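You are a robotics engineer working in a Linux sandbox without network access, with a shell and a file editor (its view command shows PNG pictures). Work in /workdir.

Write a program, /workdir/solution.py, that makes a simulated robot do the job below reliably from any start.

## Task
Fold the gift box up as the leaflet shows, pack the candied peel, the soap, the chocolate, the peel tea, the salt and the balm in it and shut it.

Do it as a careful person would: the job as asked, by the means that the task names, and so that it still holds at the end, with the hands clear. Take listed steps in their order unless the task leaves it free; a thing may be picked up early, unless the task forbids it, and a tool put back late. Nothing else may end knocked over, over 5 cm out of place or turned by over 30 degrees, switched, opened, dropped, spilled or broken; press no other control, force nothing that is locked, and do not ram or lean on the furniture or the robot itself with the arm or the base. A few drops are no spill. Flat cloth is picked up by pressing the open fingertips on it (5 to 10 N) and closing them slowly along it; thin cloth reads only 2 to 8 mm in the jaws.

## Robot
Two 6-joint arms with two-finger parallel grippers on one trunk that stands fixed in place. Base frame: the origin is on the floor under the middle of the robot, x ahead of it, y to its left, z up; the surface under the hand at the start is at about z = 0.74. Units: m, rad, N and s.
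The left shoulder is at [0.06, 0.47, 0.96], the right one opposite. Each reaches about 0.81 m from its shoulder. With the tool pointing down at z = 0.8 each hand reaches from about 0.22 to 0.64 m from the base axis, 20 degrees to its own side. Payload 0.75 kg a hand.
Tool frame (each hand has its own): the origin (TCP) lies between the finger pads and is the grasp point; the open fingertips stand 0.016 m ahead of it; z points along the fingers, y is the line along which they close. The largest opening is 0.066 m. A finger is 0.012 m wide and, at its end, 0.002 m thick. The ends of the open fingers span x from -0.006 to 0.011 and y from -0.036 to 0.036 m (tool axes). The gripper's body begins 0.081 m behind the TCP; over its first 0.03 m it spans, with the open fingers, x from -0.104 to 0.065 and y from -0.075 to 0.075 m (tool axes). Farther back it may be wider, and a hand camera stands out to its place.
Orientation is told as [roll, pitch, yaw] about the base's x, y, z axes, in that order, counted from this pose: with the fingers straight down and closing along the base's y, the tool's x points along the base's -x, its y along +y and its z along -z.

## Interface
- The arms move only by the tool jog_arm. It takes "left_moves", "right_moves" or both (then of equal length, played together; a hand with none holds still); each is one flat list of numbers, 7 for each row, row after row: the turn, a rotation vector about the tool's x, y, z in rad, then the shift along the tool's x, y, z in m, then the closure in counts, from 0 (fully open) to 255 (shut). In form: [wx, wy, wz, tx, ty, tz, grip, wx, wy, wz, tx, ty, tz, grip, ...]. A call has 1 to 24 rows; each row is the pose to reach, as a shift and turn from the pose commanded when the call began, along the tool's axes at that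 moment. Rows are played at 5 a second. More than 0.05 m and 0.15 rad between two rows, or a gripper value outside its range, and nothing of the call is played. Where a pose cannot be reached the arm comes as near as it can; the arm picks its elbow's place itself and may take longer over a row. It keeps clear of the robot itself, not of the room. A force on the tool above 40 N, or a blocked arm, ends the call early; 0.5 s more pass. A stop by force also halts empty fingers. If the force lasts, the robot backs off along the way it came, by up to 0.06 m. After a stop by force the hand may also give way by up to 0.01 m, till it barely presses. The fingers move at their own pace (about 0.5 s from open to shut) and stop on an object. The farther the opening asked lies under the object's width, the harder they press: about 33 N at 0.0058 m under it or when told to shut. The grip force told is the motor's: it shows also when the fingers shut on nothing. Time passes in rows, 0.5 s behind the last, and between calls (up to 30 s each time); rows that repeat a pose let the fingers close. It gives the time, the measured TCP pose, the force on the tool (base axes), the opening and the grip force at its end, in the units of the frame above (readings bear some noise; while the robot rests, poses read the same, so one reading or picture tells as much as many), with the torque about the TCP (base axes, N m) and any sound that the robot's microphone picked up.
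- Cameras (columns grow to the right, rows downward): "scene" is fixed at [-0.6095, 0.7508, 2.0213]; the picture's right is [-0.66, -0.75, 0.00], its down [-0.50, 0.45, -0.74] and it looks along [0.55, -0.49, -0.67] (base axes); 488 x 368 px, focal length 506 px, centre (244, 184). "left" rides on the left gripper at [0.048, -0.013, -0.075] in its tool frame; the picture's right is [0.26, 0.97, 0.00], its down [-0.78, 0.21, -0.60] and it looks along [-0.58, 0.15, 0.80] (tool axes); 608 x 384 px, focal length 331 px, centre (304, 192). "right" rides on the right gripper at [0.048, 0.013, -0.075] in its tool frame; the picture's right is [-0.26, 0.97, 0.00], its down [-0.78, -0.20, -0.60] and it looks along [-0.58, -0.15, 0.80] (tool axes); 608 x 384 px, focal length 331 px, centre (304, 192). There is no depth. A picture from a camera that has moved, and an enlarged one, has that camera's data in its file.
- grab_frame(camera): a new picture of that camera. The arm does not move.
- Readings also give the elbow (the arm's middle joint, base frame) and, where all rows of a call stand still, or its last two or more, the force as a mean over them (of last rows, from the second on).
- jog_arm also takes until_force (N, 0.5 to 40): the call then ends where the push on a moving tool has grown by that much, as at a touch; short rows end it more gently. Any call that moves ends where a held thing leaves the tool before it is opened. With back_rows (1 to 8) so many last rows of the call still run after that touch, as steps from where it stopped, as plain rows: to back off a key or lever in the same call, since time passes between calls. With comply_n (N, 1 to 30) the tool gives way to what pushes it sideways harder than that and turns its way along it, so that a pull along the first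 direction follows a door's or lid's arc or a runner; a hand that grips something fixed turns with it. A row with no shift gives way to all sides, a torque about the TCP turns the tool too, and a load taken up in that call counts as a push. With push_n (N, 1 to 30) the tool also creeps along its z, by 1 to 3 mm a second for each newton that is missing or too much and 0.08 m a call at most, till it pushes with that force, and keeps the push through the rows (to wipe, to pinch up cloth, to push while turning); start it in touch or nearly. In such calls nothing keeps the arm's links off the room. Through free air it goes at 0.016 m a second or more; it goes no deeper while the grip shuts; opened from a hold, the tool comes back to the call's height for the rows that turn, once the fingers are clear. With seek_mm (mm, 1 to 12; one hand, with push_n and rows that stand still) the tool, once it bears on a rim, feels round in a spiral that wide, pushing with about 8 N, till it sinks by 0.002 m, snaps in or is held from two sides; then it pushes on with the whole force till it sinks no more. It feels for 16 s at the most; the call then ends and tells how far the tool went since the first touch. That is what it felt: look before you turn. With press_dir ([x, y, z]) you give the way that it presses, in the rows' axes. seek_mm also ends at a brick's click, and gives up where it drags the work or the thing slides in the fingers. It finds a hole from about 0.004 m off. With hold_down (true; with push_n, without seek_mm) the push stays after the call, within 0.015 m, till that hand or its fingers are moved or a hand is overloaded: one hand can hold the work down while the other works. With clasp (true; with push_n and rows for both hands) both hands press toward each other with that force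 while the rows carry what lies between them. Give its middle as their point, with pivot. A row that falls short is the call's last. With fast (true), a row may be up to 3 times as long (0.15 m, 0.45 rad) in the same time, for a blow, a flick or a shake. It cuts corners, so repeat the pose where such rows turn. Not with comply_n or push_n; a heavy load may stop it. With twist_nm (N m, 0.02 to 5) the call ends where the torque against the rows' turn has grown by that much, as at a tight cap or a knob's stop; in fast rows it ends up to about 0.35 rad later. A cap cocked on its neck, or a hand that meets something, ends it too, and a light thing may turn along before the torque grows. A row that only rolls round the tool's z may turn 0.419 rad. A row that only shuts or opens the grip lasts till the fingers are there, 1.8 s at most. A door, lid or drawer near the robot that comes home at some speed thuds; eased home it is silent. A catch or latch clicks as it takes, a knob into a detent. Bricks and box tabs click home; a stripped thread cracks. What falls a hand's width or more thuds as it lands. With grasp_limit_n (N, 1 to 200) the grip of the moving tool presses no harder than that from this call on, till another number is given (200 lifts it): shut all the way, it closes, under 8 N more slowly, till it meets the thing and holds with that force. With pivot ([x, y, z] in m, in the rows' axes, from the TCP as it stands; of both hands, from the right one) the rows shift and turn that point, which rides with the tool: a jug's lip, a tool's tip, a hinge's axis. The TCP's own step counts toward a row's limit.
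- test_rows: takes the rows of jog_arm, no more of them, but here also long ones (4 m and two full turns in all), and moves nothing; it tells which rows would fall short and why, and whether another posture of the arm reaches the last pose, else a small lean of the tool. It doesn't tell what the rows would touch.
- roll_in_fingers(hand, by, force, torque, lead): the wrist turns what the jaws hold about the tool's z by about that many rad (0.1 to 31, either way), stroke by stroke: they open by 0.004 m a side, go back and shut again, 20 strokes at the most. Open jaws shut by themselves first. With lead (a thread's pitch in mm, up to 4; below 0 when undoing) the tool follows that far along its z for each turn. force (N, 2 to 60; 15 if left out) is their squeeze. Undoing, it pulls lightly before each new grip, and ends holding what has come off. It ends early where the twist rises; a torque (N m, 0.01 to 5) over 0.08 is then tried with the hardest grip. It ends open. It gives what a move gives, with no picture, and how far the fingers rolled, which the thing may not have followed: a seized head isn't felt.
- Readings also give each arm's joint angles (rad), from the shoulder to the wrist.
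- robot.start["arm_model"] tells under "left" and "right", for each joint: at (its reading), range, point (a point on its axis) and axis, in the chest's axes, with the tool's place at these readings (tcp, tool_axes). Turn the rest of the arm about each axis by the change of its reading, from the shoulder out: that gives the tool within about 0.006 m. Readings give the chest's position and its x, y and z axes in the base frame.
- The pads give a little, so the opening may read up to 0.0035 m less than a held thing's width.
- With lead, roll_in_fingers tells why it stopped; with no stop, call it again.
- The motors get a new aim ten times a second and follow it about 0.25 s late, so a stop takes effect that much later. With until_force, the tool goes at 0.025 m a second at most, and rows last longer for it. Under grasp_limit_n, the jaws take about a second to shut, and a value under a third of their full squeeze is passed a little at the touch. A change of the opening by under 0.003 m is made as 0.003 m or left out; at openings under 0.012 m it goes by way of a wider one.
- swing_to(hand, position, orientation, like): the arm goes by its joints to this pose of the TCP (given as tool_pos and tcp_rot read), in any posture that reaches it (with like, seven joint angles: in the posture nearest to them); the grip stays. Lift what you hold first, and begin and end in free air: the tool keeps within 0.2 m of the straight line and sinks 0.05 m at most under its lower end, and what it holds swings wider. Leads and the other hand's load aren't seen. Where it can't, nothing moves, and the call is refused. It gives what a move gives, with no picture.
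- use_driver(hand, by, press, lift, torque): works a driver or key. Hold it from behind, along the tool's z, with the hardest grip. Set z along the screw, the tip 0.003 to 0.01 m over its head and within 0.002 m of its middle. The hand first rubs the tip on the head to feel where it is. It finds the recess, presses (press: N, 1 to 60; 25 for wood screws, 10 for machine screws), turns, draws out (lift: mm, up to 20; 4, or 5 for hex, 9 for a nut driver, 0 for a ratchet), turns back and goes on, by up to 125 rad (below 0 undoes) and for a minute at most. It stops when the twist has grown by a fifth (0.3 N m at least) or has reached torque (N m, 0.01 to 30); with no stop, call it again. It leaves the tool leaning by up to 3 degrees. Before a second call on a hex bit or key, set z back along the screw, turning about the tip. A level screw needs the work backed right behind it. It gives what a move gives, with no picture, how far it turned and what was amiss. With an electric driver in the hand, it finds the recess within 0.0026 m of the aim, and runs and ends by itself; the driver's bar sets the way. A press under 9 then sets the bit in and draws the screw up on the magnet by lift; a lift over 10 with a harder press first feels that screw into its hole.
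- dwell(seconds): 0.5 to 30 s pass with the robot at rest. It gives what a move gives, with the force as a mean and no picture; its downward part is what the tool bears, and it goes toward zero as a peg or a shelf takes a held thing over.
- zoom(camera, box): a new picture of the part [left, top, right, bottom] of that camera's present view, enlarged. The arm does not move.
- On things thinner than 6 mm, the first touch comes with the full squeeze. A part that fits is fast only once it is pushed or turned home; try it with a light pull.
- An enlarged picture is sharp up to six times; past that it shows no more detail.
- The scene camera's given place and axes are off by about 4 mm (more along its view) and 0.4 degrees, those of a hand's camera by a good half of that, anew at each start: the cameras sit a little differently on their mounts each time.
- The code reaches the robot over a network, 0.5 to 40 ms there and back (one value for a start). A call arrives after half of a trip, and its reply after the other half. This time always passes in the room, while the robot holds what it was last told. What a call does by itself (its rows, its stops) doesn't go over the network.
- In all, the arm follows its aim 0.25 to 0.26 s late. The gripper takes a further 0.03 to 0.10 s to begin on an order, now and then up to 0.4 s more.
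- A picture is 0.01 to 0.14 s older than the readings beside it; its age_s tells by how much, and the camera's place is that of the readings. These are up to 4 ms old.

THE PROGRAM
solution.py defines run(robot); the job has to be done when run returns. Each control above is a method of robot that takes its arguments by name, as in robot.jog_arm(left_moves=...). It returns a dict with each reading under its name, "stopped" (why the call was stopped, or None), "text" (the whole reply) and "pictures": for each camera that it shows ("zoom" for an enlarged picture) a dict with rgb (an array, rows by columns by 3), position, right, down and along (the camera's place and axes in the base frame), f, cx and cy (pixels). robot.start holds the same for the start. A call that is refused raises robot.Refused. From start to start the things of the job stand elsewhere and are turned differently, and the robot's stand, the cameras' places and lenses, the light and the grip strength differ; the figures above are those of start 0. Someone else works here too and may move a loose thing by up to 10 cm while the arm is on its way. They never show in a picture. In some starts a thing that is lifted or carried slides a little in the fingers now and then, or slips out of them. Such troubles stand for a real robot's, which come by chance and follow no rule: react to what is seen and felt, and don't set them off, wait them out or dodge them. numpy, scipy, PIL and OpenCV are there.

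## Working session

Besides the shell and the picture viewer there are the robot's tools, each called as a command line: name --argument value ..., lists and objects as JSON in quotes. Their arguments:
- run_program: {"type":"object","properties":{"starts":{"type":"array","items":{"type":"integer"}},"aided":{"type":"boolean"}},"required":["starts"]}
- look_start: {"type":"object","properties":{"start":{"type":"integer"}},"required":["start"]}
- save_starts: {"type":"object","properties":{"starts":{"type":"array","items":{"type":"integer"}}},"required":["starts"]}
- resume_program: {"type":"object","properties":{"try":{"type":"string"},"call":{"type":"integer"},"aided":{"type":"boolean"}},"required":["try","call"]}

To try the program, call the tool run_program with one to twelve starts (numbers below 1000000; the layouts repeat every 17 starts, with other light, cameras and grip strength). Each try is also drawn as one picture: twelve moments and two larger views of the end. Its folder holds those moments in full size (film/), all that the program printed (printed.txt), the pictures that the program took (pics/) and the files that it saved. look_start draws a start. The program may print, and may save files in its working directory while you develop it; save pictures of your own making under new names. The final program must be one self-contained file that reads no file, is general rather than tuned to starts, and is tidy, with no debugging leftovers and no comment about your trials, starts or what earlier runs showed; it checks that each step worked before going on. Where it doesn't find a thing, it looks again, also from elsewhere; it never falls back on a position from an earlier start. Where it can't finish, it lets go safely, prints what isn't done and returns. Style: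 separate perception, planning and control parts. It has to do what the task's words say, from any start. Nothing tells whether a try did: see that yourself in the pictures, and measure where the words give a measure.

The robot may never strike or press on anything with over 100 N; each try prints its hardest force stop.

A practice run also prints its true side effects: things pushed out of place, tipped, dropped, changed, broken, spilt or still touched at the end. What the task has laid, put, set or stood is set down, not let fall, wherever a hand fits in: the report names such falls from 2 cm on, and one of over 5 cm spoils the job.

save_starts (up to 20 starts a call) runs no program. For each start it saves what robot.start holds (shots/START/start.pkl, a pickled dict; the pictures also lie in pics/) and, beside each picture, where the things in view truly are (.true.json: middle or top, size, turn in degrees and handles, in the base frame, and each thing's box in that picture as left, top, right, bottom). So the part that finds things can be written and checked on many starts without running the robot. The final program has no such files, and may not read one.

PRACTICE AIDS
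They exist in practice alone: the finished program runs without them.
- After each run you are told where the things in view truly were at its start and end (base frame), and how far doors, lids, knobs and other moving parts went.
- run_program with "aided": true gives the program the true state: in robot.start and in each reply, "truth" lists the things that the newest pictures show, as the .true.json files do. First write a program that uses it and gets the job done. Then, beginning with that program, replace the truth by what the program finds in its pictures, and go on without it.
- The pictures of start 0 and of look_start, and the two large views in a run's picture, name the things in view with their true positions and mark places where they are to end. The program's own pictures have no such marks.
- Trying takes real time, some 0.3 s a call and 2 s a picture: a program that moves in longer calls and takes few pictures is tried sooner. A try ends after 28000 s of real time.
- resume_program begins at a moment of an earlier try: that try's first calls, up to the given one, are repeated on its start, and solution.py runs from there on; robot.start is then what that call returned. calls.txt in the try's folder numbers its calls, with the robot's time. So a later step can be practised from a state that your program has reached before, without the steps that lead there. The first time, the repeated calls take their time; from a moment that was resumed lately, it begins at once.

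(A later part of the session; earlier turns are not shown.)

View /workdir/m.png

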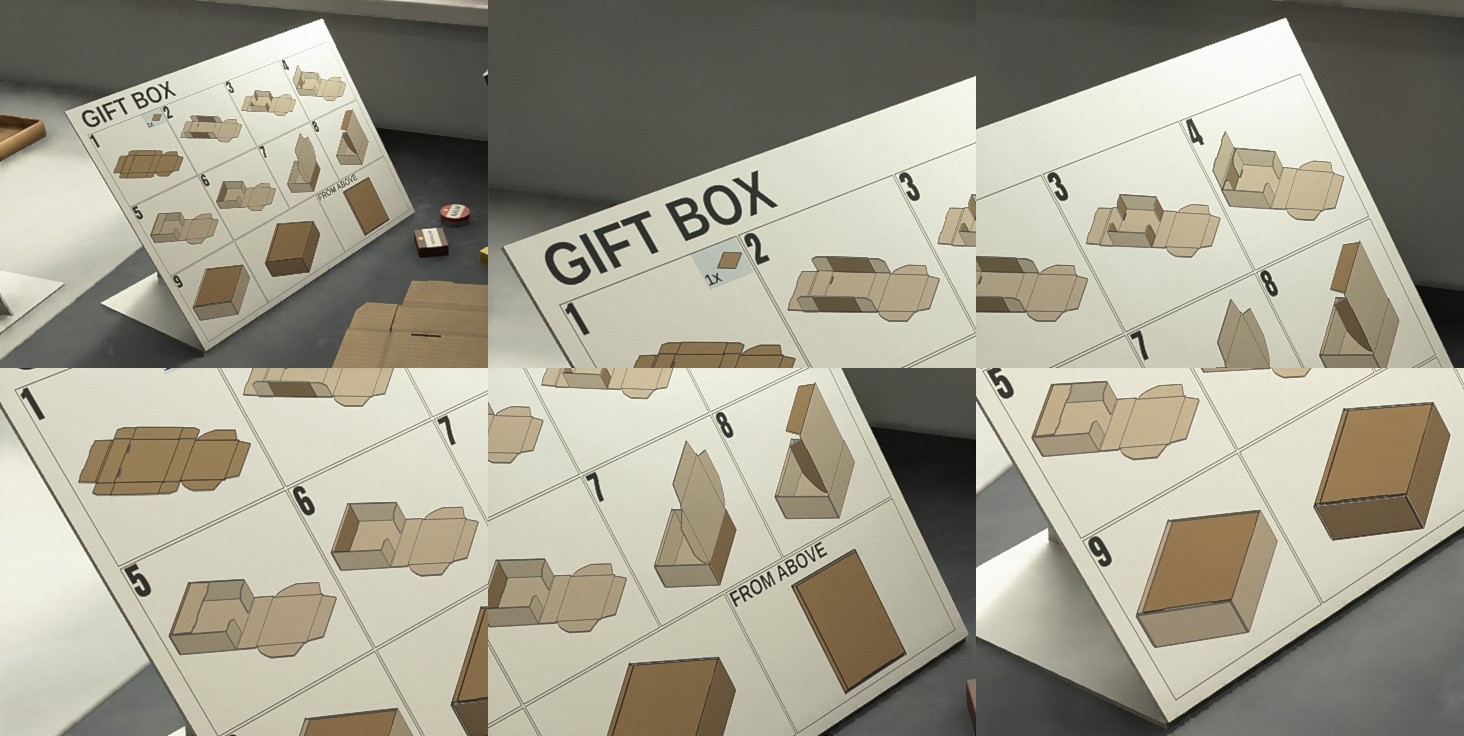

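View /workdir/runs/002_start1/film.png

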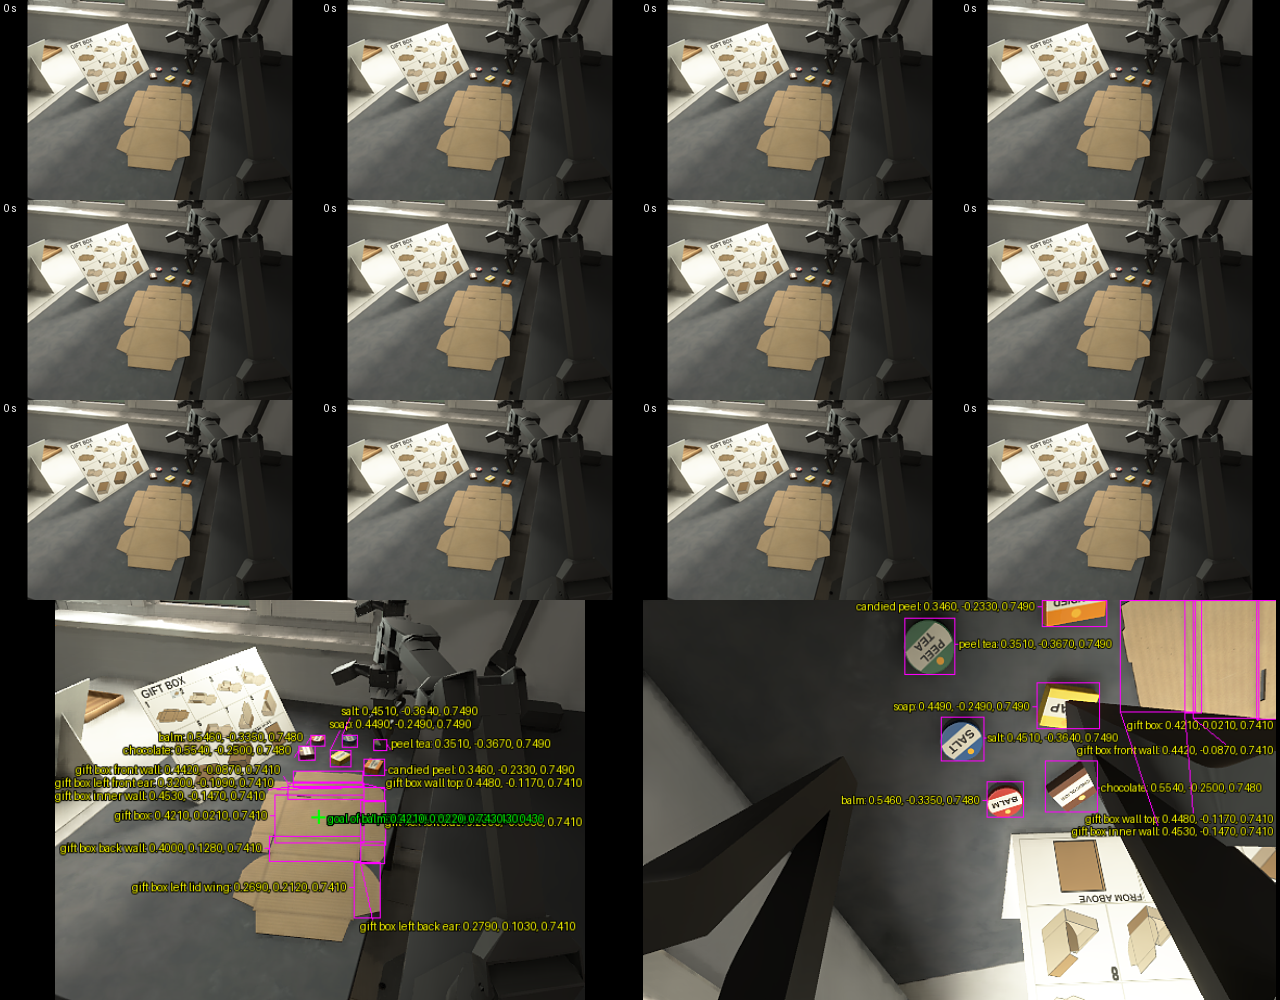

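```bash
cd /workdir; python3 -c "
from PIL import Image
W=Image.new('RGB',(304*6,192*6))
for i in range(17):
    for j,c in enumerate(['right','left']):
        k=2*i+j
        W.paste(Image.open(f'shots/{i}/pics/000_{c}.png').resize((304,192)),((k%6)*304,(k//6)*192))
W.save('m.png')
"
python3 -c "
import pickle,numpy as np
for i in range(17):
    s=pickle.load(open(f'shots/{i}/start.pkl','rb'))
    p=s['pictures']
    print(i,s['left_tool_pos'],s['right_tool_pos'],s['chest position'],s['chest axes'][0],s['arm_model']['left']['point'][1],s['arm_model']['right']['point'][1],p['scene']['position'],p['scene']['f'],p['left']['f'],p['right']['f'],p['left']['rgb'].shape,p['scene']['rgb'].shape)
"; pip list 2>/dev/null | head -40; which gcc g++
```

```text
0 [0.3515, 0.0248, 0.9919] [0.3679, -0.3286, 1.0628] [0.0, 0.0002, 0.96] [1.0, 0.0, 0.0] [0.06, 0.47, 0.0] [0.06, -0.47, 0.0] [-0.6095  0.7508  2.0213] 505.5 331.0 331.0 (384, 608, 3) (368, 488, 3)
1 [0.2875, -0.0123, 0.9689] [0.3362, -0.3502, 1.0183] [-0.0, -0.0, 0.96] [1.0, 0.0, 0.0] [0.06, 0.47, 0.0] [0.06, -0.47, 0.0] [0.1898 0.7357 1.3425] 369.0 331.0 331.0 (384, 608, 3) (368, 488, 3)
2 [0.2876, 0.0075, 0.9421] [0.3509, -0.3591, 0.9965] [0.0002, -0.0002, 0.9601] [1.0, 0.0, 0.0] [0.06, 0.47, 0.0] [0.06, -0.47, 0.0] [0.2611 0.7289 1.372 ] 380.5 331.0 331.0 (384, 608, 3) (368, 488, 3)
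3 [0.3519, 0.0043, 0.9875] [0.3949, -0.3718, 1.0632] [0.0001, 0.0001, 0.9599] [1.0, 0.0, 0.0] [0.06, 0.47, 0.0] [0.06, -0.47, 0.0] [0.264  0.7576 1.4486] 358.6 331.0 331.0 (384, 608, 3) (368, 488, 3)
4 [0.3495, 0.0469, 1.018] [0.3628, -0.392, 1.0181] [-0.0, 0.0, 0.9599] [1.0, 0.0, 0.0] [0.06, 0.47, 0.0] [0.06, -0.47, 0.0] [-0.4899  0.9391  2.0138] 505.5 331.0 331.0 (384, 608, 3) (368, 488, 3)
5 [0.2876, -0.0008, 0.9418] [0.3641, -0.3742, 0.9743] [-0.0, 0.0, 0.9599] [1.0, 0.0, 0.0] [0.06, 0.47, 0.0] [0.06, -0.47, 0.0] [0.1095 0.7062 1.4282] 404.1 331.0 331.0 (384, 608, 3) (368, 488, 3)
6 [0.2881, 0.0168, 1.0711] [0.3266, -0.3874, 1.0671] [-0.0001, 0.0001, 0.9599] [1.0, 0.0, 0.0] [0.06, 0.47, 0.0] [0.06, -0.47, 0.0] [0.2512 0.6311 1.5779] 354.7 331.0 331.0 (384, 608, 3) (368, 488, 3)
7 [0.3518, 0.0146, 0.9623] [0.3129, -0.3775, 0.9983] [0.0002, -0.0001, 0.96] [1.0, 0.0, 0.0] [0.06, 0.47, 0.0] [0.06, -0.47, 0.0] [ 0.146  -0.0995  1.8242] 428.9 331.0 331.0 (384, 608, 3) (368, 488, 3)
8 [0.3508, 0.0344, 1.008] [0.418, -0.312, 1.014] [-0.0001, -0.0, 0.9602] [1.0, 0.0, 0.0] [0.06, 0.47, 0.0] [0.06, -0.47, 0.0] [-0.3338  0.7835  2.1883] 505.5 331.0 331.0 (384, 608, 3) (368, 488, 3)
9 [0.2887, -0.0076, 0.9986] [0.4374, -0.4071, 1.0247] [0.0, 0.0, 0.9599] [1.0, 0.0, 0.0] [0.06, 0.47, 0.0] [0.06, -0.47, 0.0] [0.273  0.7291 1.4286] 336.3 331.0 331.0 (384, 608, 3) (368, 488, 3)
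10 [0.2864, -0.0202, 0.9413] [0.3086, -0.3728, 0.9907] [0.0, 0.0, 0.9601] [1.0, 0.0, 0.0] [0.06, 0.47, 0.0] [0.06, -0.47, 0.0] [-0.015   0.7335  1.3583] 432.5 331.0 331.0 (384, 608, 3) (368, 488, 3)
11 [0.2882, 0.0087, 1.0434] [0.41, -0.3899, 1.0679] [-0.0, 0.0002, 0.9599] [1.0, 0.0, 0.0] [0.06, 0.47, 0.0] [0.06, -0.47, 0.0] [-0.1336 -0.4396  1.5963] 477.8 331.0 331.0 (384, 608, 3) (368, 488, 3)
12 [0.2873, -0.0123, 0.9417] [0.3147, -0.3217, 0.9782] [-0.0, 0.0001, 0.96] [1.0, 0.0, 0.0] [0.06, 0.47, 0.0] [0.06, -0.47, 0.0] [ 0.0122 -0.476   1.6235] 371.9 331.0 331.0 (384, 608, 3) (368, 488, 3)
13 [0.2884, 0.0109, 1.0448] [0.3899, -0.3404, 1.0279] [0.0001, -0.0, 0.96] [1.0, 0.0, 0.0] [0.06, 0.47, 0.0] [0.06, -0.47, 0.0] [0.0857 1.3128 1.8573] 505.5 331.0 331.0 (384, 608, 3) (368, 488, 3)
14 [0.2882, 0.0128, 1.0375] [0.3729, -0.4153, 1.0066] [-0.0, 0.0, 0.96] [1.0, 0.0, 0.0] [0.06, 0.47, 0.0] [0.06, -0.47, 0.0] [0.3003 0.6554 1.5233] 344.2 331.0 331.0 (384, 608, 3) (368, 488, 3)
15 [0.3508, 0.0414, 0.9952] [0.3462, -0.3261, 1.0308] [-0.0, 0.0, 0.9599] [1.0, 0.0, 0.0] [0.06, 0.47, 0.0] [0.06, -0.47, 0.0] [-0.399   0.8797  2.0178] 505.5 331.0 331.0 (384, 608, 3) (368, 488, 3)
16 [0.2872, -0.0067, 0.9408] [0.3247, -0.3773, 0.9842] [-0.0, -0.0, 0.96] [1.0, 0.0, 0.0] [0.06, 0.47, 0.0] [0.06, -0.47, 0.0] [0.2395 1.0068 1.602 ] 505.5 331.0 331.0 (384, 608, 3) (368, 488, 3)which: no gcc in (/usr/local/sbin:/usr/local/bin:/usr/sbin:/usr/bin:/sbin:/bin)
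which: no g++ in (/usr/local/sbin:/usr/local/bin:/usr/sbin:/usr/bin:/sbin:/bin)
```

View /workdir/m.png

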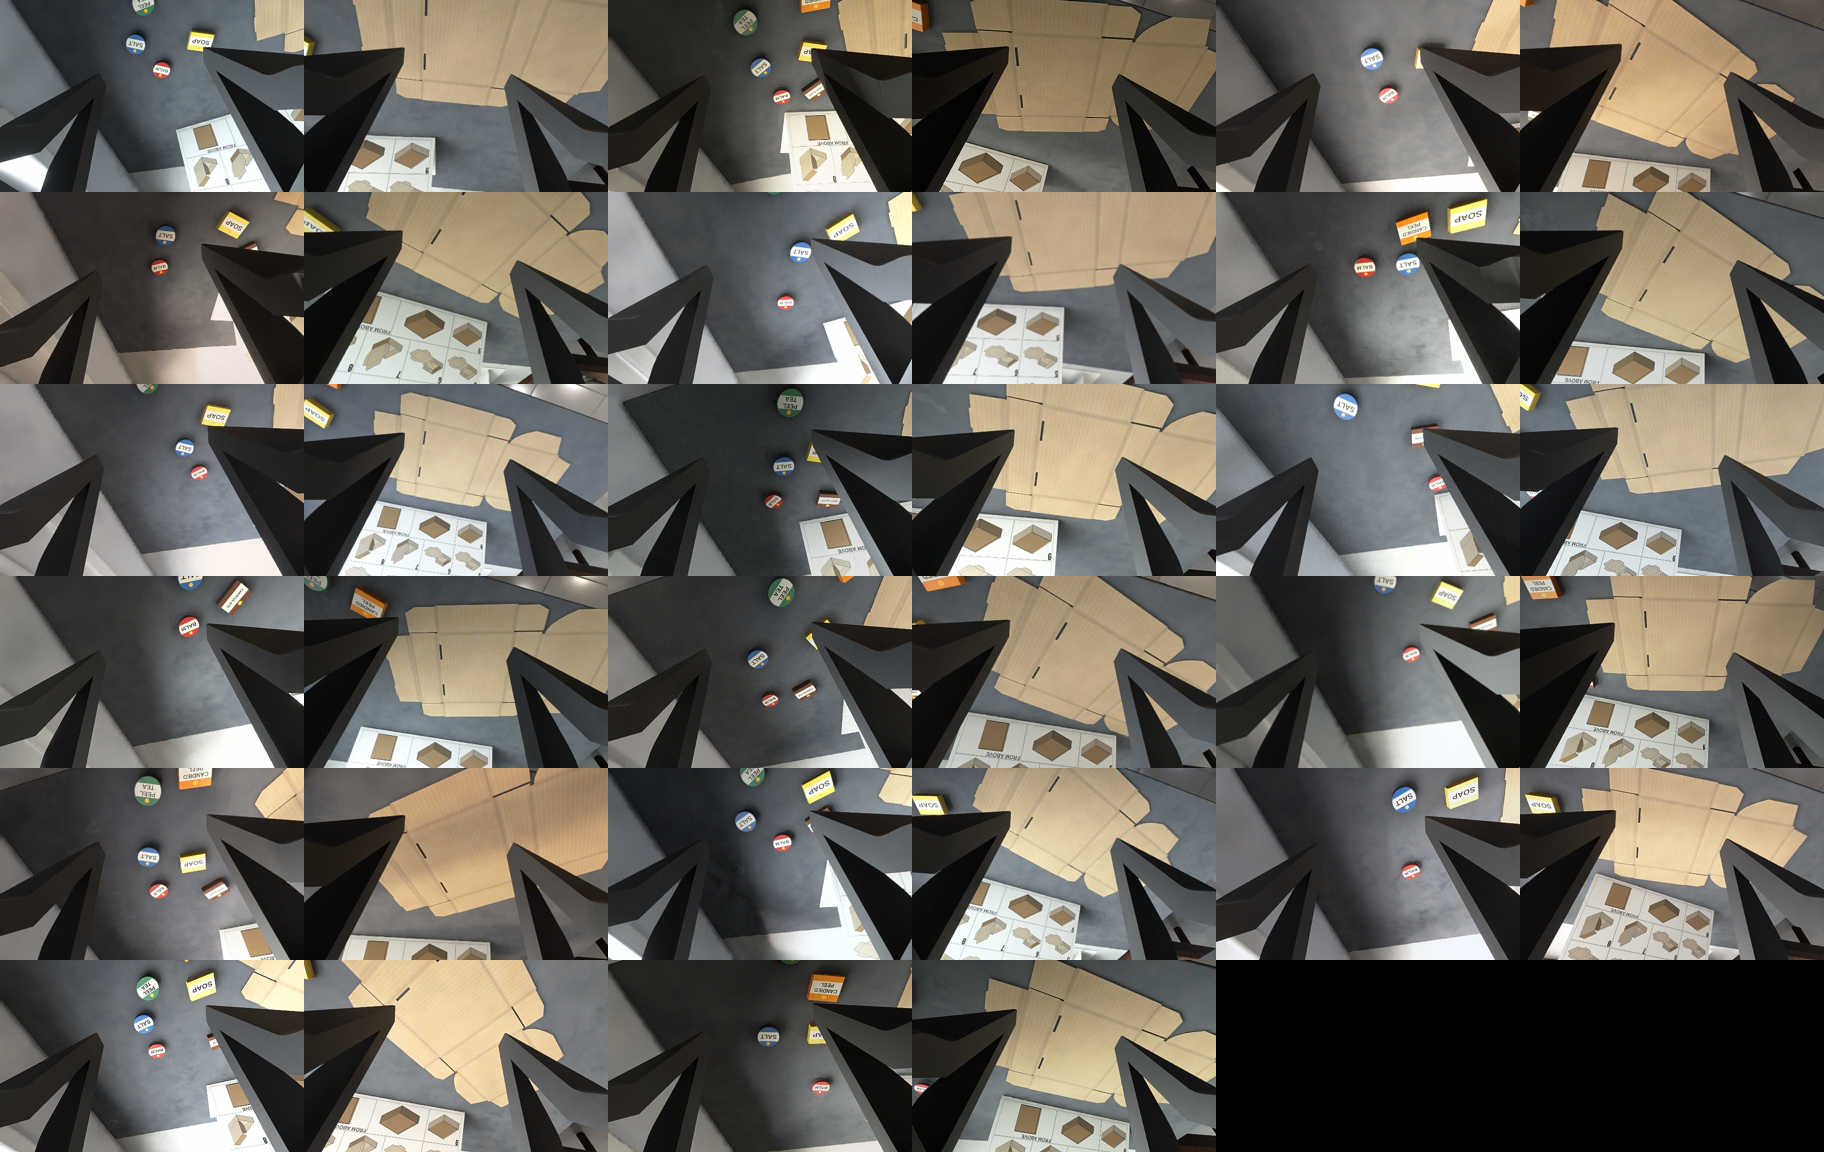

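```bash
mkdir -p /workdir/dev; cd /workdir; cat > dev/kin.py <<'EOF'
import numpy as np
from scipy.spatial.transform import Rotation as Rot
R0 = np.diag([-1.0, 1.0, -1.0])
def rpy2R(rpy): return Rot.from_euler('xyz', rpy).as_matrix() @ R0
def R2rpy(R): return Rot.from_matrix(R @ R0).as_euler('xyz')
def rv(v): return Rot.from_rotvec(v).as_matrix()
def vr(R): return Rot.from_matrix(R).as_rotvec()
def unit(v): v=np.asarray(v,float); return v/np.linalg.norm(v)
def Rzy(z, y):
    z=unit(z); y=unit(np.asarray(y,float)-np.dot(y,z)*z); return np.column_stack([np.cross(y,z),y,z])
def Rzx(z, x):
    z=unit(z); x=unit(np.asarray(x,float)-np.dot(x,z)*z); return np.column_stack([x,np.cross(z,x),z])
EOF
cat > solution.py <<'EOF'
import numpy as np, sys
sys.path.insert(0,'/workdir/dev')
from kin import *
def run(robot):
    r=robot.jog_arm(left_moves=[0,0,0,0,0,0,0]*2); print(r['text']); print(list(r.keys()), list(r['pictures'].keys()))
    r=robot.swing_to(hand='right',position=[0.40,-0.25,1.0],orientation=[0,0,0]); print(r['text'])
    r=robot.swing_to(hand='left',position=[0.45,0.05,0.98],orientation=[0,-0.7,-0.15]); print(r['text'])
    r=robot.grab_frame(camera='left'); print(r['text'])
    for b in ([100,0,400,190],[250,0,550,190],[100,150,400,340],[250,150,550,340]):
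        robot.zoom(camera='left',box=b)
    r=robot.swing_to(hand='left',position=[0.40,0.13,1.05],orientation=[0,0.6,0]); print(r['text'])
    r=robot.grab_frame(camera='left')
    r=robot.jog_arm(left_moves=[0,0,0,0,0,0,255]*2); print(r['text'])
    r=robot.test_rows(left_moves=[0,0,0,0,0,0.5,255]); print(r['text'])
EOF
```

```text
(no output)
```

run_program --starts '[7]' --aided true

```text
start 7: the program crashed; ended at 4 s after 9 calls; force stops 0; side effects: none; picture: runs/003_start7/film.png
truly, at the start (base frame, m): gift box middle [0.458, 0.067, 0.741], turned 0.0 degrees; candied peel middle [0.298, -0.204, 0.749], turned -103.0 degrees; gift box inside top [0.458, 0.069, 0.743], turned 0.0 degrees; soap middle [0.438, -0.287, 0.749], turned -113.0 degrees; chocolate middle [0.573, -0.278, 0.748], turned -107.0 degrees; peel tea middle [0.328, -0.335, 0.749], turned -109.0 degrees; salt middle [0.45, -0.369, 0.749], turned -99.0 degrees; balm middle [0.543, -0.412, 0.748], turned -53.0 degrees; gift box left side middle [0.334, 0.068, 0.741], turned to 0.0 degrees (shut 90.0, open 0.0); gift box left front ear middle [0.333, -0.04, 0.741], turned to -0.0 degrees (shut 90.0, open 0.0); gift box front wall middle [0.457, -0.042, 0.741], turned to -0.0 degrees (shut 90.0, open 0.0); gift box wall top middle [0.457, -0.073, 0.741], turned to -0.0 degrees (shut 90.0, open 0.0); gift box left back ear middle [0.334, 0.175, 0.741], turned to 0.0 degrees (shut 90.0, open 0.0); gift box inner wall middle [0.457, -0.103, 0.741], turned to -0.0 degrees (shut 90.0, open 0.0); gift box back wall middle [0.458, 0.176, 0.741], turned to -0.0 degrees (shut 90.0, open 0.0); gift box right side middle [0.582, 0.067, 0.741], turned to 0.0 degrees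 (shut 90.0, open 0.0)
truly, at the end (base frame, m): gift box middle [0.458, 0.067, 0.741], turned 0.0 degrees; candied peel middle [0.298, -0.204, 0.749], turned -103.0 degrees; soap middle [0.438, -0.287, 0.749], turned -113.0 degrees; chocolate middle [0.573, -0.278, 0.748], turned -107.0 degrees; peel tea middle [0.328, -0.335, 0.749], turned -109.0 degrees; salt middle [0.45, -0.369, 0.749], turned -99.0 degrees; balm middle [0.543, -0.412, 0.748], turned -53.0 degrees; gift box front wall middle [0.457, -0.042, 0.741], turned to -0.0 degrees (shut 90.0, open 0.0); gift box left side middle [0.334, 0.068, 0.741], turned to 0.0 degrees (shut 90.0, open 0.0); gift box back wall middle [0.458, 0.176, 0.741], turned to -0.0 degrees (shut 90.0, open 0.0); gift box wall top middle [0.457, -0.073, 0.741], turned to -0.0 degrees (shut 90.0, open 0.0); gift box right side middle [0.582, 0.067, 0.741], turned to 0.0 degrees (shut 90.0, open 0.0); gift box left front ear middle [0.333, -0.04, 0.741], turned to -0.0 degrees (shut 90.0, open 0.0); gift box inner wall middle [0.457, -0.103, 0.741], turned to -0.0 degrees (shut 90.0, open 0.0); gift box right front ear middle [0.581, -0.041, 0.741], turned to -0.0 degrees (shut 90.0, open 0.0); gift box left back ear middle [0.334, 0.175, 0.741], turned to 0.0 degrees (shut 90.0, open 0.0)
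truly, parts that move: gift box left side turns from 90 (shut) to 0 (open) degrees: 0 at the start, 0 to 0 on the way, 0 at the end; gift box left front ear turns from 90 (shut) to 0 (open) degrees: -0 at the start, -0 to -0 on the way, -0 at the end; gift box front wall turns from 90 (shut) to 0 (open) degrees: -0 at the start, -0 to -0 on the way, -0 at the end; gift box wall top turns from 90 (shut) to 0 (open) degrees: -0 at the start, -0 to -0 on the way, -0 at the end; gift box left back ear turns from 90 (shut) to 0 (open) degrees: 0 at the start, 0 to 0 on the way, 0 at the end; gift box inner wall turns from 90 (shut) to 0 (open) degrees: -0 at the start, -0 to -0 on the way, -0 at the end; gift box back wall turns from 90 (shut) to 0 (open) degrees: -0 at the start, -0 to -0 on the way, -0 at the end; gift box right side turns from 90 (shut) to 0 (open) degrees: 0 at the start, 0 to 0 on the way, 0 at the end
s', 'left_tcp_rot', 'left_ft_force', 'left_mean force', 'left_ft_torque', 'left_grip_width', 'left_gripper_force', 'left_joint angles', 'left_elbow', 'right_tool_pos', 'right_tcp_rot', 'right_ft_force', 'right_mean force', 'right_ft_torque', 'right_grip_width', 'right_gripper_force', 'right_joint angles', 'right_elbow', "left joints allow a turn about the tool's z of", 'chest position', 'chest axes', 'truth', 'pictures'] []
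clock: 2.2
left_tool_pos: [0.3513, 0.0147, 0.9623]
left_tcp_rot: [0.021, 0.018, -0.005]
left_ft_force: [-5.0, 8.2, -2.0]
left_ft_torque: [-0.03, -0.08, 0.0]
left_grip_width: 0.066
left_gripper_force: 0.0
left_joint angles: [1.0, 0.742, 0.0, 0.759, 0.003, 1.669, 0.993]
left_elbow: [0.1929, 0.2631, 1.1411]
right_tool_pos: [0.3967, -0.2532, 0.9929]
right_tcp_rot: [-0.012, 0.016, 0.007]
right_ft_force: [-6.5, -4.5, -2.7]
right_ft_torque: [0.11, -0.05, 0.09]
right_grip_width: 0.066
right_gripper_force: 0.0
right_joint angles: [0.572, 0.169, 0.0, 1.581, -0.002, 1.412, 0.565]
right_elbow: [0.152, -0.4109, 1.246]
chest position: [0.0002, -0.0001, 0.96]
chest axes: [[1.0, 0.0, 0.0], [0.0, 1.0, 0.0], [0.0, 0.0, 1.0]]
clock: 3.7
left_tool_pos: [0.4464, 0.048, 0.9584]
left_tcp_rot: [0.035, -0.663, -0.175]
left_ft_force: [6.0, -11.0, 0.8]
left_ft_torque: [-0.03, 0.1, 0.11]
left_grip_width: 0.066
left_gripper_force: 0.0
left_joint angles: [0.995, 0.501, 0.0, 1.337, -0.625, 0.944, 1.114]
left_elbow: [0.1669, 0.3051, 1.1949]
right_tool_pos: [0.3976, -0.2526, 0.9928]
right_tcp_rot: [-0.014, 0.016, 0.002]
right_ft_force: [-6.8, -4.3, -2.3]
right_ft_torque: [0.08, -0.07, 0.09]
right_grip_width: 0.066
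right_gripper_force: 0.1
right_joint angles: [0.572, 0.173, 0.0, 1.574, -0.002, 1.415, 0.571]
right_elbow: [0.153, -0.4097, 1.2451]
chest position: [0.0002, -0.0001, 0.96]
chest axes: [[1.0, 0.0, 0.0], [0.0, 1.0, 0.0], [0.0, 0.0, 1.0]]
taken
Traceback (most recent call last):
  File "solution.py", line 11, in run
    r=robot.swing_to(hand='left',position=[0.40,0.13,1.05],orientation=[0,0.6,0]); print(r['text'])
Refused: it found no way there; nothing moved
```

```bash
cd /workdir; head -40 runs/003_start7/printed.txt; ls runs/003_start7/pics; cat > dev/mont.py <<'EOF'
import sys
from PIL import Image, ImageDraw
def mont(files,cols,out='/workdir/m.png',scale=1.0,rot=False):
    ims=[Image.open(f).convert('RGB') for f in files]
    if rot: ims=[i.rotate(180) for i in ims]
    ims=[i.resize((int(i.width*scale),int(i.height*scale)),Image.LANCZOS) for i in ims]
    w=max(i.width for i in ims);h=max(i.height for i in ims)
    W=Image.new('RGB',(w*cols,h*((len(ims)+cols-1)//cols)))
    for k,(i,f) in enumerate(zip(ims,files)):
        d=ImageDraw.Draw(i); t=f.split('/')[-1][:-4]; d.rectangle([0,0,6*len(t)+4,11],fill=(0,0,0)); d.text((2,0),t,fill=(255,255,0))
        W.paste(i,((k%cols)*w,(k//cols)*h))
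    W.save(out)
if __name__=='__main__':
    a=sys.argv[1:]; rot='-r' in a; a=[x for x in a if x!='-r']
    mont(a[2:],int(a[0]),scale=float(a[1]),rot=rot)
EOF
python3 dev/mont.py -r 3 1 runs/003_start7/pics/00[1-9]*.png
```

```text
clock: 0.9
left_tool_pos: [0.3513, 0.0147, 0.9623]
left_tcp_rot: [0.021, 0.018, -0.007]
left_ft_force: [-5.9, 7.9, -2.7]
left_mean force: [-3.84, 6.0, -2.02]
left_ft_torque: [-0.04, -0.11, 0.05]
left_grip_width: 0.066
left_gripper_force: 0.1
left_joint angles: [1.0, 0.742, 0.0, 0.759, 0.003, 1.667, 0.993]
left_elbow: [0.1929, 0.2631, 1.1411]
right_tool_pos: [0.3131, -0.378, 0.9983]
right_tcp_rot: [-0.007, 0.012, 0.004]
right_ft_force: [0.6, -0.7, -0.2]
right_mean force: [0.8, -0.49, -0.39]
right_ft_torque: [0.06, -0.01, 0.08]
right_grip_width: 0.066
right_gripper_force: 0.0
right_joint angles: [0.351, -0.262, 0.0, 2.058, -0.002, 1.36, 0.346]
right_elbow: [0.0408, -0.477, 1.265]
left joints allow a turn about the tool's z of: [4.014, -1.92]
chest position: [0.0002, -0.0001, 0.96]
chest axes: [[1.0, 0.0, 0.0], [0.0, 1.0, 0.0], [0.0, 0.0, 1.0]]
['stopped', 'text', 'clock', 'left_tool_pos', 'left_tcp_rot', 'left_ft_force', 'left_mean force', 'left_ft_torque', 'left_grip_width', 'left_gripper_force', 'left_joint angles', 'left_elbow', 'right_tool_pos', 'right_tcp_rot', 'right_ft_force', 'right_mean force', 'right_ft_torque', 'right_grip_width', 'right_gripper_force', 'right_joint angles', 'right_elbow', "left joints allow a turn about the tool's z of", 'chest position', 'chest axes', 'truth', 'pictures'] []
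clock: 2.2
left_tool_pos: [0.3513, 0.0147, 0.9623]
left_tcp_rot: [0.021, 0.018, -0.005]
left_ft_force: [-5.0, 8.2, -2.0]
left_ft_torque: [-0.03, -0.08, 0.0]
left_grip_width: 0.066
left_gripper_force: 0.0
left_joint angles: [1.0, 0.742, 0.0, 0.759, 0.003, 1.669, 0.993]
left_elbow: [0.1929, 0.2631, 1.1411]
right_tool_pos: [0.3967, -0.2532, 0.9929]
right_tcp_rot: [-0.012, 0.016, 0.007]
right_ft_force: [-6.5, -4.5, -2.7]
right_ft_torque: [0.11, -0.05, 0.09]
right_grip_width: 0.066
right_gripper_force: 0.0
right_joint angles: [0.572, 0.169, 0.0, 1.581, -0.002, 1.412, 0.565]
right_elbow: [0.152, -0.4109, 1.246]
000_left.json
000_left.png
000_right.json
000_right.png
000_scene.json
000_scene.png
004_left.json
004_left.png
005_zoom.json
005_zoom.png
006_zoom.json
006_zoom.png
007_zoom.json
007_zoom.png
008_zoom.json
008_zoom.png
```

View /workdir/m.png

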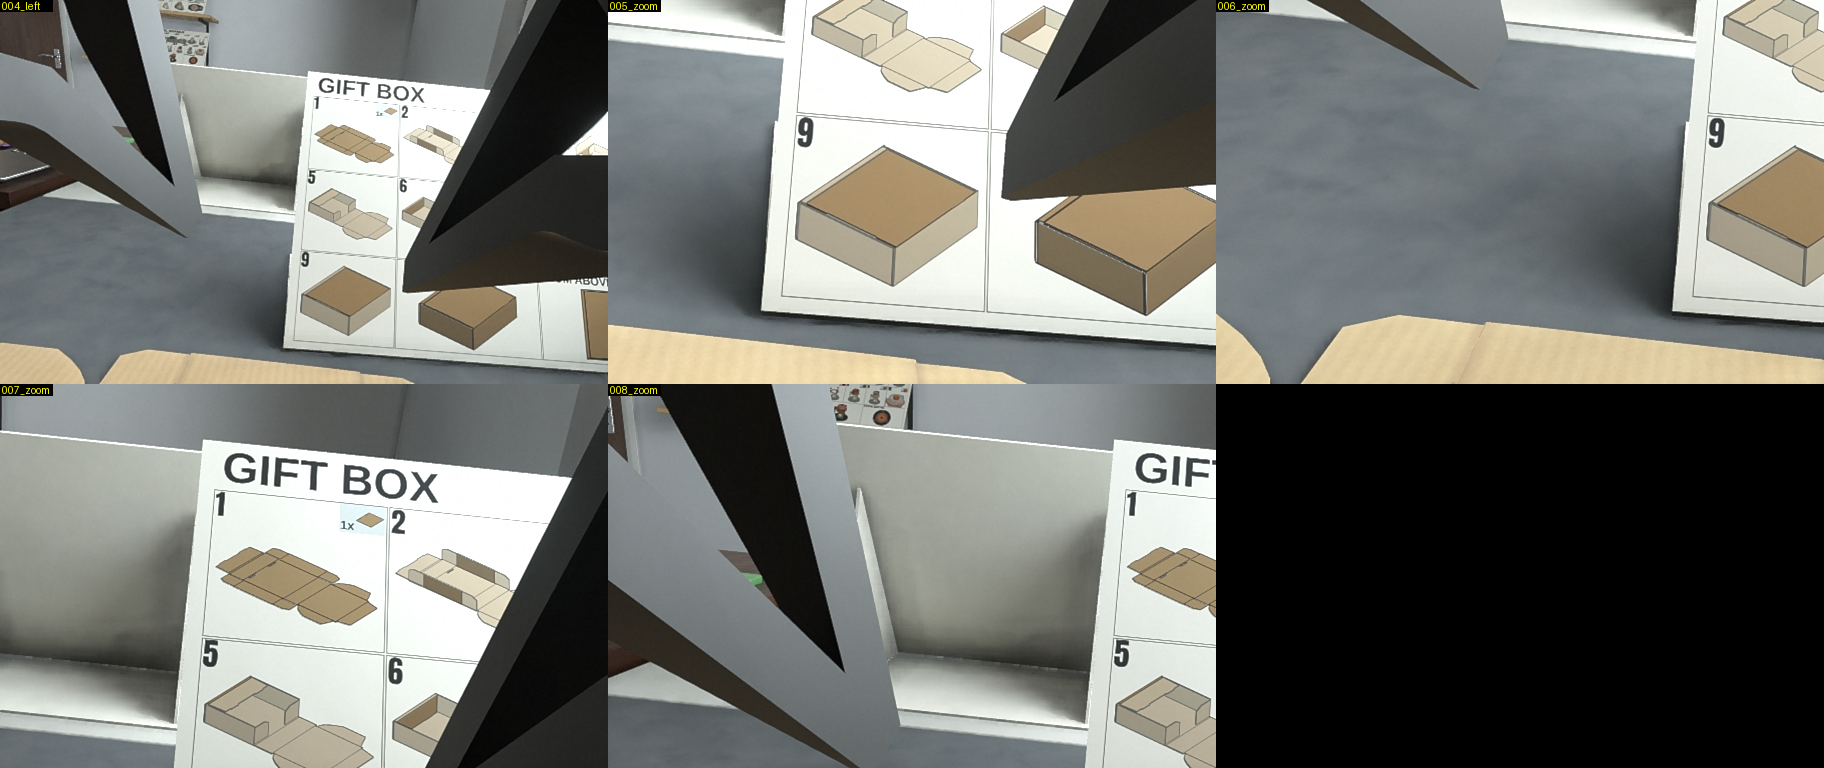

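```bash
cd /workdir; cat >> dev/kin.py <<'EOF'

SH={'left':np.array([0.06,0.47,0.96]),'right':np.array([0.06,-0.47,0.96])}
L1,L2,L3,OFF=0.3059,0.2999,0.1997,0.196
def ik(hand,p,R,flip=False):
    """q (6) in right-arm convention signs mapped per hand; margin>0 if reachable"""
    w=np.asarray(p)-L3*R[:,2]-SH[hand]
    az=np.arctan2(w[1],w[0]); r=np.hypot(w[0],w[1]); d=np.hypot(r,w[2])
    if d>L1+L2: return None
    g=np.arccos(np.clip((d*d-L1*L1-L2*L2)/(2*L1*L2),-1,1))
    a1=np.arctan2(r,w[2])-np.arctan2(L2*np.sin(g),L1+L2*np.cos(g))
    q2=a1-OFF; q4=a1+g-q2
    F=rv([0,0,az])@rv([0,a1+g,0])
    M=F.T@R
    q5,q6,q7=Rot.from_matrix(M).as_euler('ZYZ')
    if flip: q5,q6,q7=(q5+2*np.pi)%(2*np.pi)-np.pi,-q6,(q7+2*np.pi)%(2*np.pi)-np.pi
    s=-1 if hand=='left' else 1
    return np.array([s*az,q2,q4,s*q5,q6,s*q7])
def fk(hand,q):
    s=-1 if hand=='left' else 1
    A=rv([0,0,s*q[0]])
    e=SH[hand]+A@rv([0,q[1]+OFF,0])@[0,0,L1]
    F=A@rv([0,q[1]+q[2],0])
    w=e+F@[0,0,L2]
    R=F@rv([0,0,s*q[3]])@rv([0,q[4],0])@rv([0,0,s*q[5]])
    return w+L3*R[:,2],R
EOF
cd dev; python3 -c "
from kin import *
np.set_printoptions(precision=4,suppress=True)
print(ik('left',[0.4464, 0.048, 0.9584],rpy2R([0.035, -0.663, -0.175])),[0.995, 0.501, 0.0, 1.337, -0.625, 0.944, 1.114])
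print(ik('right',[0.3967, -0.2532, 0.9929],rpy2R([-0.012, 0.016, 0.007])),[0.572, 0.169, 0.0, 1.581, -0.002, 1.412, 0.565])
"
cd ..; cat > solution.py <<'EOF'
import numpy as np, sys, json
sys.path.insert(0,'/workdir/dev')
from kin import *
def run(robot):
    r=robot.swing_to(hand='right',position=[0.45,-0.05,0.98],orientation=[0.3,-0.7,0.3]) if 0 else None
    r=robot.swing_to(hand='left',position=[0.35,0.55,1.05],orientation=[0,0,0]); print(r['text'])
    r=robot.grab_frame(camera='scene')
    T={}
    for x in range(40,300,60):
        for y in range(60,200,45):
            r=robot.zoom(camera='scene',box=[x,y,x+81,y+61])
            for t in r['truth']: T[t['name']]=t
            print(x,y,[t['name'] for t in r['truth']])
    for t in T.values(): print(t)
    r=robot.swing_to(hand='right',position=[0.47,-0.08,0.95],orientation=[0,-0.7,0.0]); print(r['text'])
    r=robot.grab_frame(camera='right')
    r=robot.jog_arm(right_moves=[0,0,0,0,0,0,255]*2); print(r['text'])
    r=robot.grab_frame(camera='right')
    r=robot.test_rows(right_moves=[0,0,0,0,0,0.5,255]); print(r['text'])
EOF
```

```text
[ 0.9955  0.5008  1.3362 -0.6253  0.9433  1.1147] [0.995, 0.501, 0.0, 1.337, -0.625, 0.944, 1.114]
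[ 0.5728  0.1693  1.5796 -0.0016  1.4126  0.566 ] [0.572, 0.169, 0.0, 1.581, -0.002, 1.412, 0.565]
```

run_program --starts '[7]' --aided true

```text
start 7: the program ran to its end; ended at 5 s after 27 calls; force stops 0; side effects: none; picture: runs/004_start7/film.png
truly, at the start (base frame, m): gift box middle [0.458, 0.067, 0.741], turned 0.0 degrees; candied peel middle [0.298, -0.204, 0.749], turned -103.0 degrees; gift box inside top [0.458, 0.069, 0.743], turned 0.0 degrees; soap middle [0.438, -0.287, 0.749], turned -113.0 degrees; chocolate middle [0.573, -0.278, 0.748], turned -107.0 degrees; peel tea middle [0.328, -0.335, 0.749], turned -109.0 degrees; salt middle [0.45, -0.369, 0.749], turned -99.0 degrees; balm middle [0.543, -0.412, 0.748], turned -53.0 degrees; gift box left side middle [0.334, 0.068, 0.741], turned to 0.0 degrees (shut 90.0, open 0.0); gift box left front ear middle [0.333, -0.04, 0.741], turned to -0.0 degrees (shut 90.0, open 0.0); gift box front wall middle [0.457, -0.042, 0.741], turned to -0.0 degrees (shut 90.0, open 0.0); gift box wall top middle [0.457, -0.073, 0.741], turned to -0.0 degrees (shut 90.0, open 0.0); gift box left back ear middle [0.334, 0.175, 0.741], turned to 0.0 degrees (shut 90.0, open 0.0); gift box inner wall middle [0.457, -0.103, 0.741], turned to -0.0 degrees (shut 90.0, open 0.0); gift box back wall middle [0.458, 0.176, 0.741], turned to -0.0 degrees (shut 90.0, open 0.0); gift box right side middle [0.582, 0.067, 0.741], turned to 0.0 degrees (shut 90.0, open 0.0)
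truly, at the end (base frame, m): gift box middle [0.458, 0.067, 0.741], turned 0.0 degrees; candied peel middle [0.298, -0.204, 0.749], turned -103.0 degrees; gift box inside top [0.458, 0.069, 0.743], turned 0.0 degrees; soap middle [0.438, -0.287, 0.749], turned -113.0 degrees; chocolate middle [0.573, -0.278, 0.748], turned -107.0 degrees; peel tea middle [0.328, -0.335, 0.749], turned -109.0 degrees; salt middle [0.45, -0.369, 0.749], turned -99.0 degrees; balm middle [0.543, -0.412, 0.748], turned -53.0 degrees; gift box inner wall middle [0.457, -0.103, 0.741], turned to -0.0 degrees (shut 90.0, open 0.0); gift box wall top middle [0.457, -0.073, 0.741], turned to -0.0 degrees (shut 90.0, open 0.0); gift box front wall middle [0.457, -0.042, 0.741], turned to -0.0 degrees (shut 90.0, open 0.0); gift box right front ear middle [0.581, -0.041, 0.741], turned to -0.0 degrees (shut 90.0, open 0.0); gift box left front ear middle [0.333, -0.04, 0.741], turned to -0.0 degrees (shut 90.0, open 0.0); gift box right side middle [0.582, 0.067, 0.741], turned to 0.0 degrees (shut 90.0, open 0.0); gift box leaflet middle [0.731, -0.145, 0.873], turned -88.0 degrees; gift box left side middle [0.334, 0.068, 0.741], turned to 0.0 degrees (shut 90.0, open 0.0)
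truly, parts that move: gift box left side turns from 90 (shut) to 0 (open) degrees: 0 at the start, 0 to 0 on the way, 0 at the end; gift box left front ear turns from 90 (shut) to 0 (open) degrees: -0 at the start, -0 to -0 on the way, -0 at the end; gift box front wall turns from 90 (shut) to 0 (open) degrees: -0 at the start, -0 to -0 on the way, -0 at the end; gift box wall top turns from 90 (shut) to 0 (open) degrees: -0 at the start, -0 to -0 on the way, -0 at the end; gift box left back ear turns from 90 (shut) to 0 (open) degrees: 0 at the start, 0 to 0 on the way, 0 at the end; gift box inner wall turns from 90 (shut) to 0 (open) degrees: -0 at the start, -0 to -0 on the way, -0 at the end; gift box back wall turns from 90 (shut) to 0 (open) degrees: -0 at the start, -0 to -0 on the way, -0 at the end; gift box right side turns from 90 (shut) to 0 (open) degrees: 0 at the start, 0 to 0 on the way, 0 at the end
}
{'name': 'gift box lid', 'centre': [0.459, 0.28, 0.741], 'moves': 'turns', 'axis': [1.0, 0.0, 0.0], 'pivot': [0.458, 0.204, 0.741], 'now': 0.0, 'shut_open': [90.0, 0.0]}
{'name': 'gift box wall top', 'centre': [0.457, -0.073, 0.741], 'moves': 'turns', 'axis': [-1.0, 0.0, 0.0], 'pivot': [0.457, -0.07, 0.741], 'now': -0.0, 'shut_open': [90.0, 0.0]}
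{'name': 'gift box left front ear', 'centre': [0.333, -0.04, 0.741], 'handles': [[0.344, -0.063, 0.741]], 'moves': 'turns', 'axis': [-1.0, 0.0, 0.0], 'pivot': [0.333, -0.011, 0.741], 'now': -0.0, 'shut_open': [90.0, 0.0]}
{'name': 'gift box front wall', 'centre': [0.457, -0.042, 0.741], 'moves': 'turns', 'axis': [-1.0, 0.0, 0.0], 'pivot': [0.458, -0.015, 0.741], 'now': -0.0, 'shut_open': [90.0, 0.0]}
clock: 3.9
left_tool_pos: [0.3519, 0.5489, 1.0441]
left_tcp_rot: [-0.009, 0.019, -0.005]
left_ft_force: [7.3, 1.2, 3.5]
left_ft_torque: [-0.03, 0.08, 0.12]
left_grip_width: 0.066
left_gripper_force: 0.0
left_joint angles: [-0.265, -0.173, 0.0, 1.817, 0.003, 1.517, -0.271]
left_elbow: [0.0672, 0.4721, 1.2661]
right_tool_pos: [0.4661, -0.0845, 0.9385]
right_tcp_rot: [-0.031, -0.675, 0.019]
right_ft_force: [-4.6, -6.6, 0.2]
right_ft_torque: [-0.11, 0.1, -0.03]
right_grip_width: 0.066
right_gripper_force: 0.1
right_joint angles: [0.946, 0.504, 0.0, 1.403, -0.695, 0.941, 1.272]
right_elbow: [0.1759, -0.31, 1.194]
chest position: [0.0002, -0.0001, 0.96]
chest axes: [[1.0, 0.0, 0.0], [0.0, 1.0, 0.0], [0.0, 0.0, 1.0]]
clock: 5.2
left_tool_pos: [0.3519, 0.5488, 1.0441]
left_tcp_rot: [-0.009, 0.019, -0.005]
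left_ft_force: [7.5, 1.4, 2.3]
left_mean force: [7.21, 0.89, 2.85]
left_ft_torque: [-0.04, 0.04, 0.1]
left_grip_width: 0.066
left_gripper_force: 0.0
left_joint angles: [-0.265, -0.173, 0.0, 1.817, 0.003, 1.517, -0.271]
left_elbow: [0.0672, 0.4721, 1.2661]
right_tool_pos: [0.4673, -0.0833, 0.9386]
right_tcp_rot: [-0.024, -0.682, 0.014]
right_ft_force: [-4.0, -6.4, 0.0]
right_mean force: [-4.35, -6.03, 0.36]
right_ft_torque: [0.0, -0.06, 0.02]
right_grip_width: 0.0
right_gripper_force: 25.3
right_joint angles: [0.946, 0.508, 0.0, 1.401, -0.702, 0.935, 1.283]
right_elbow: [0.176, -0.3097, 1.1931]
right joints allow a turn about the tool's z of: [1.745, -4.363]
chest position: [0.0002, -0.0001, 0.96]
chest axes: [[1.0, 0.0, 0.0], [0.0, 1.0, 0.0], [0.0, 0.0, 1.0]]
right hand would fall short: row 1 (row 1: joint 2 at its end (1 is at the shoulder); short by 0.252 m and 0.0 rad; no clear posture reaches the last pose from here)
```

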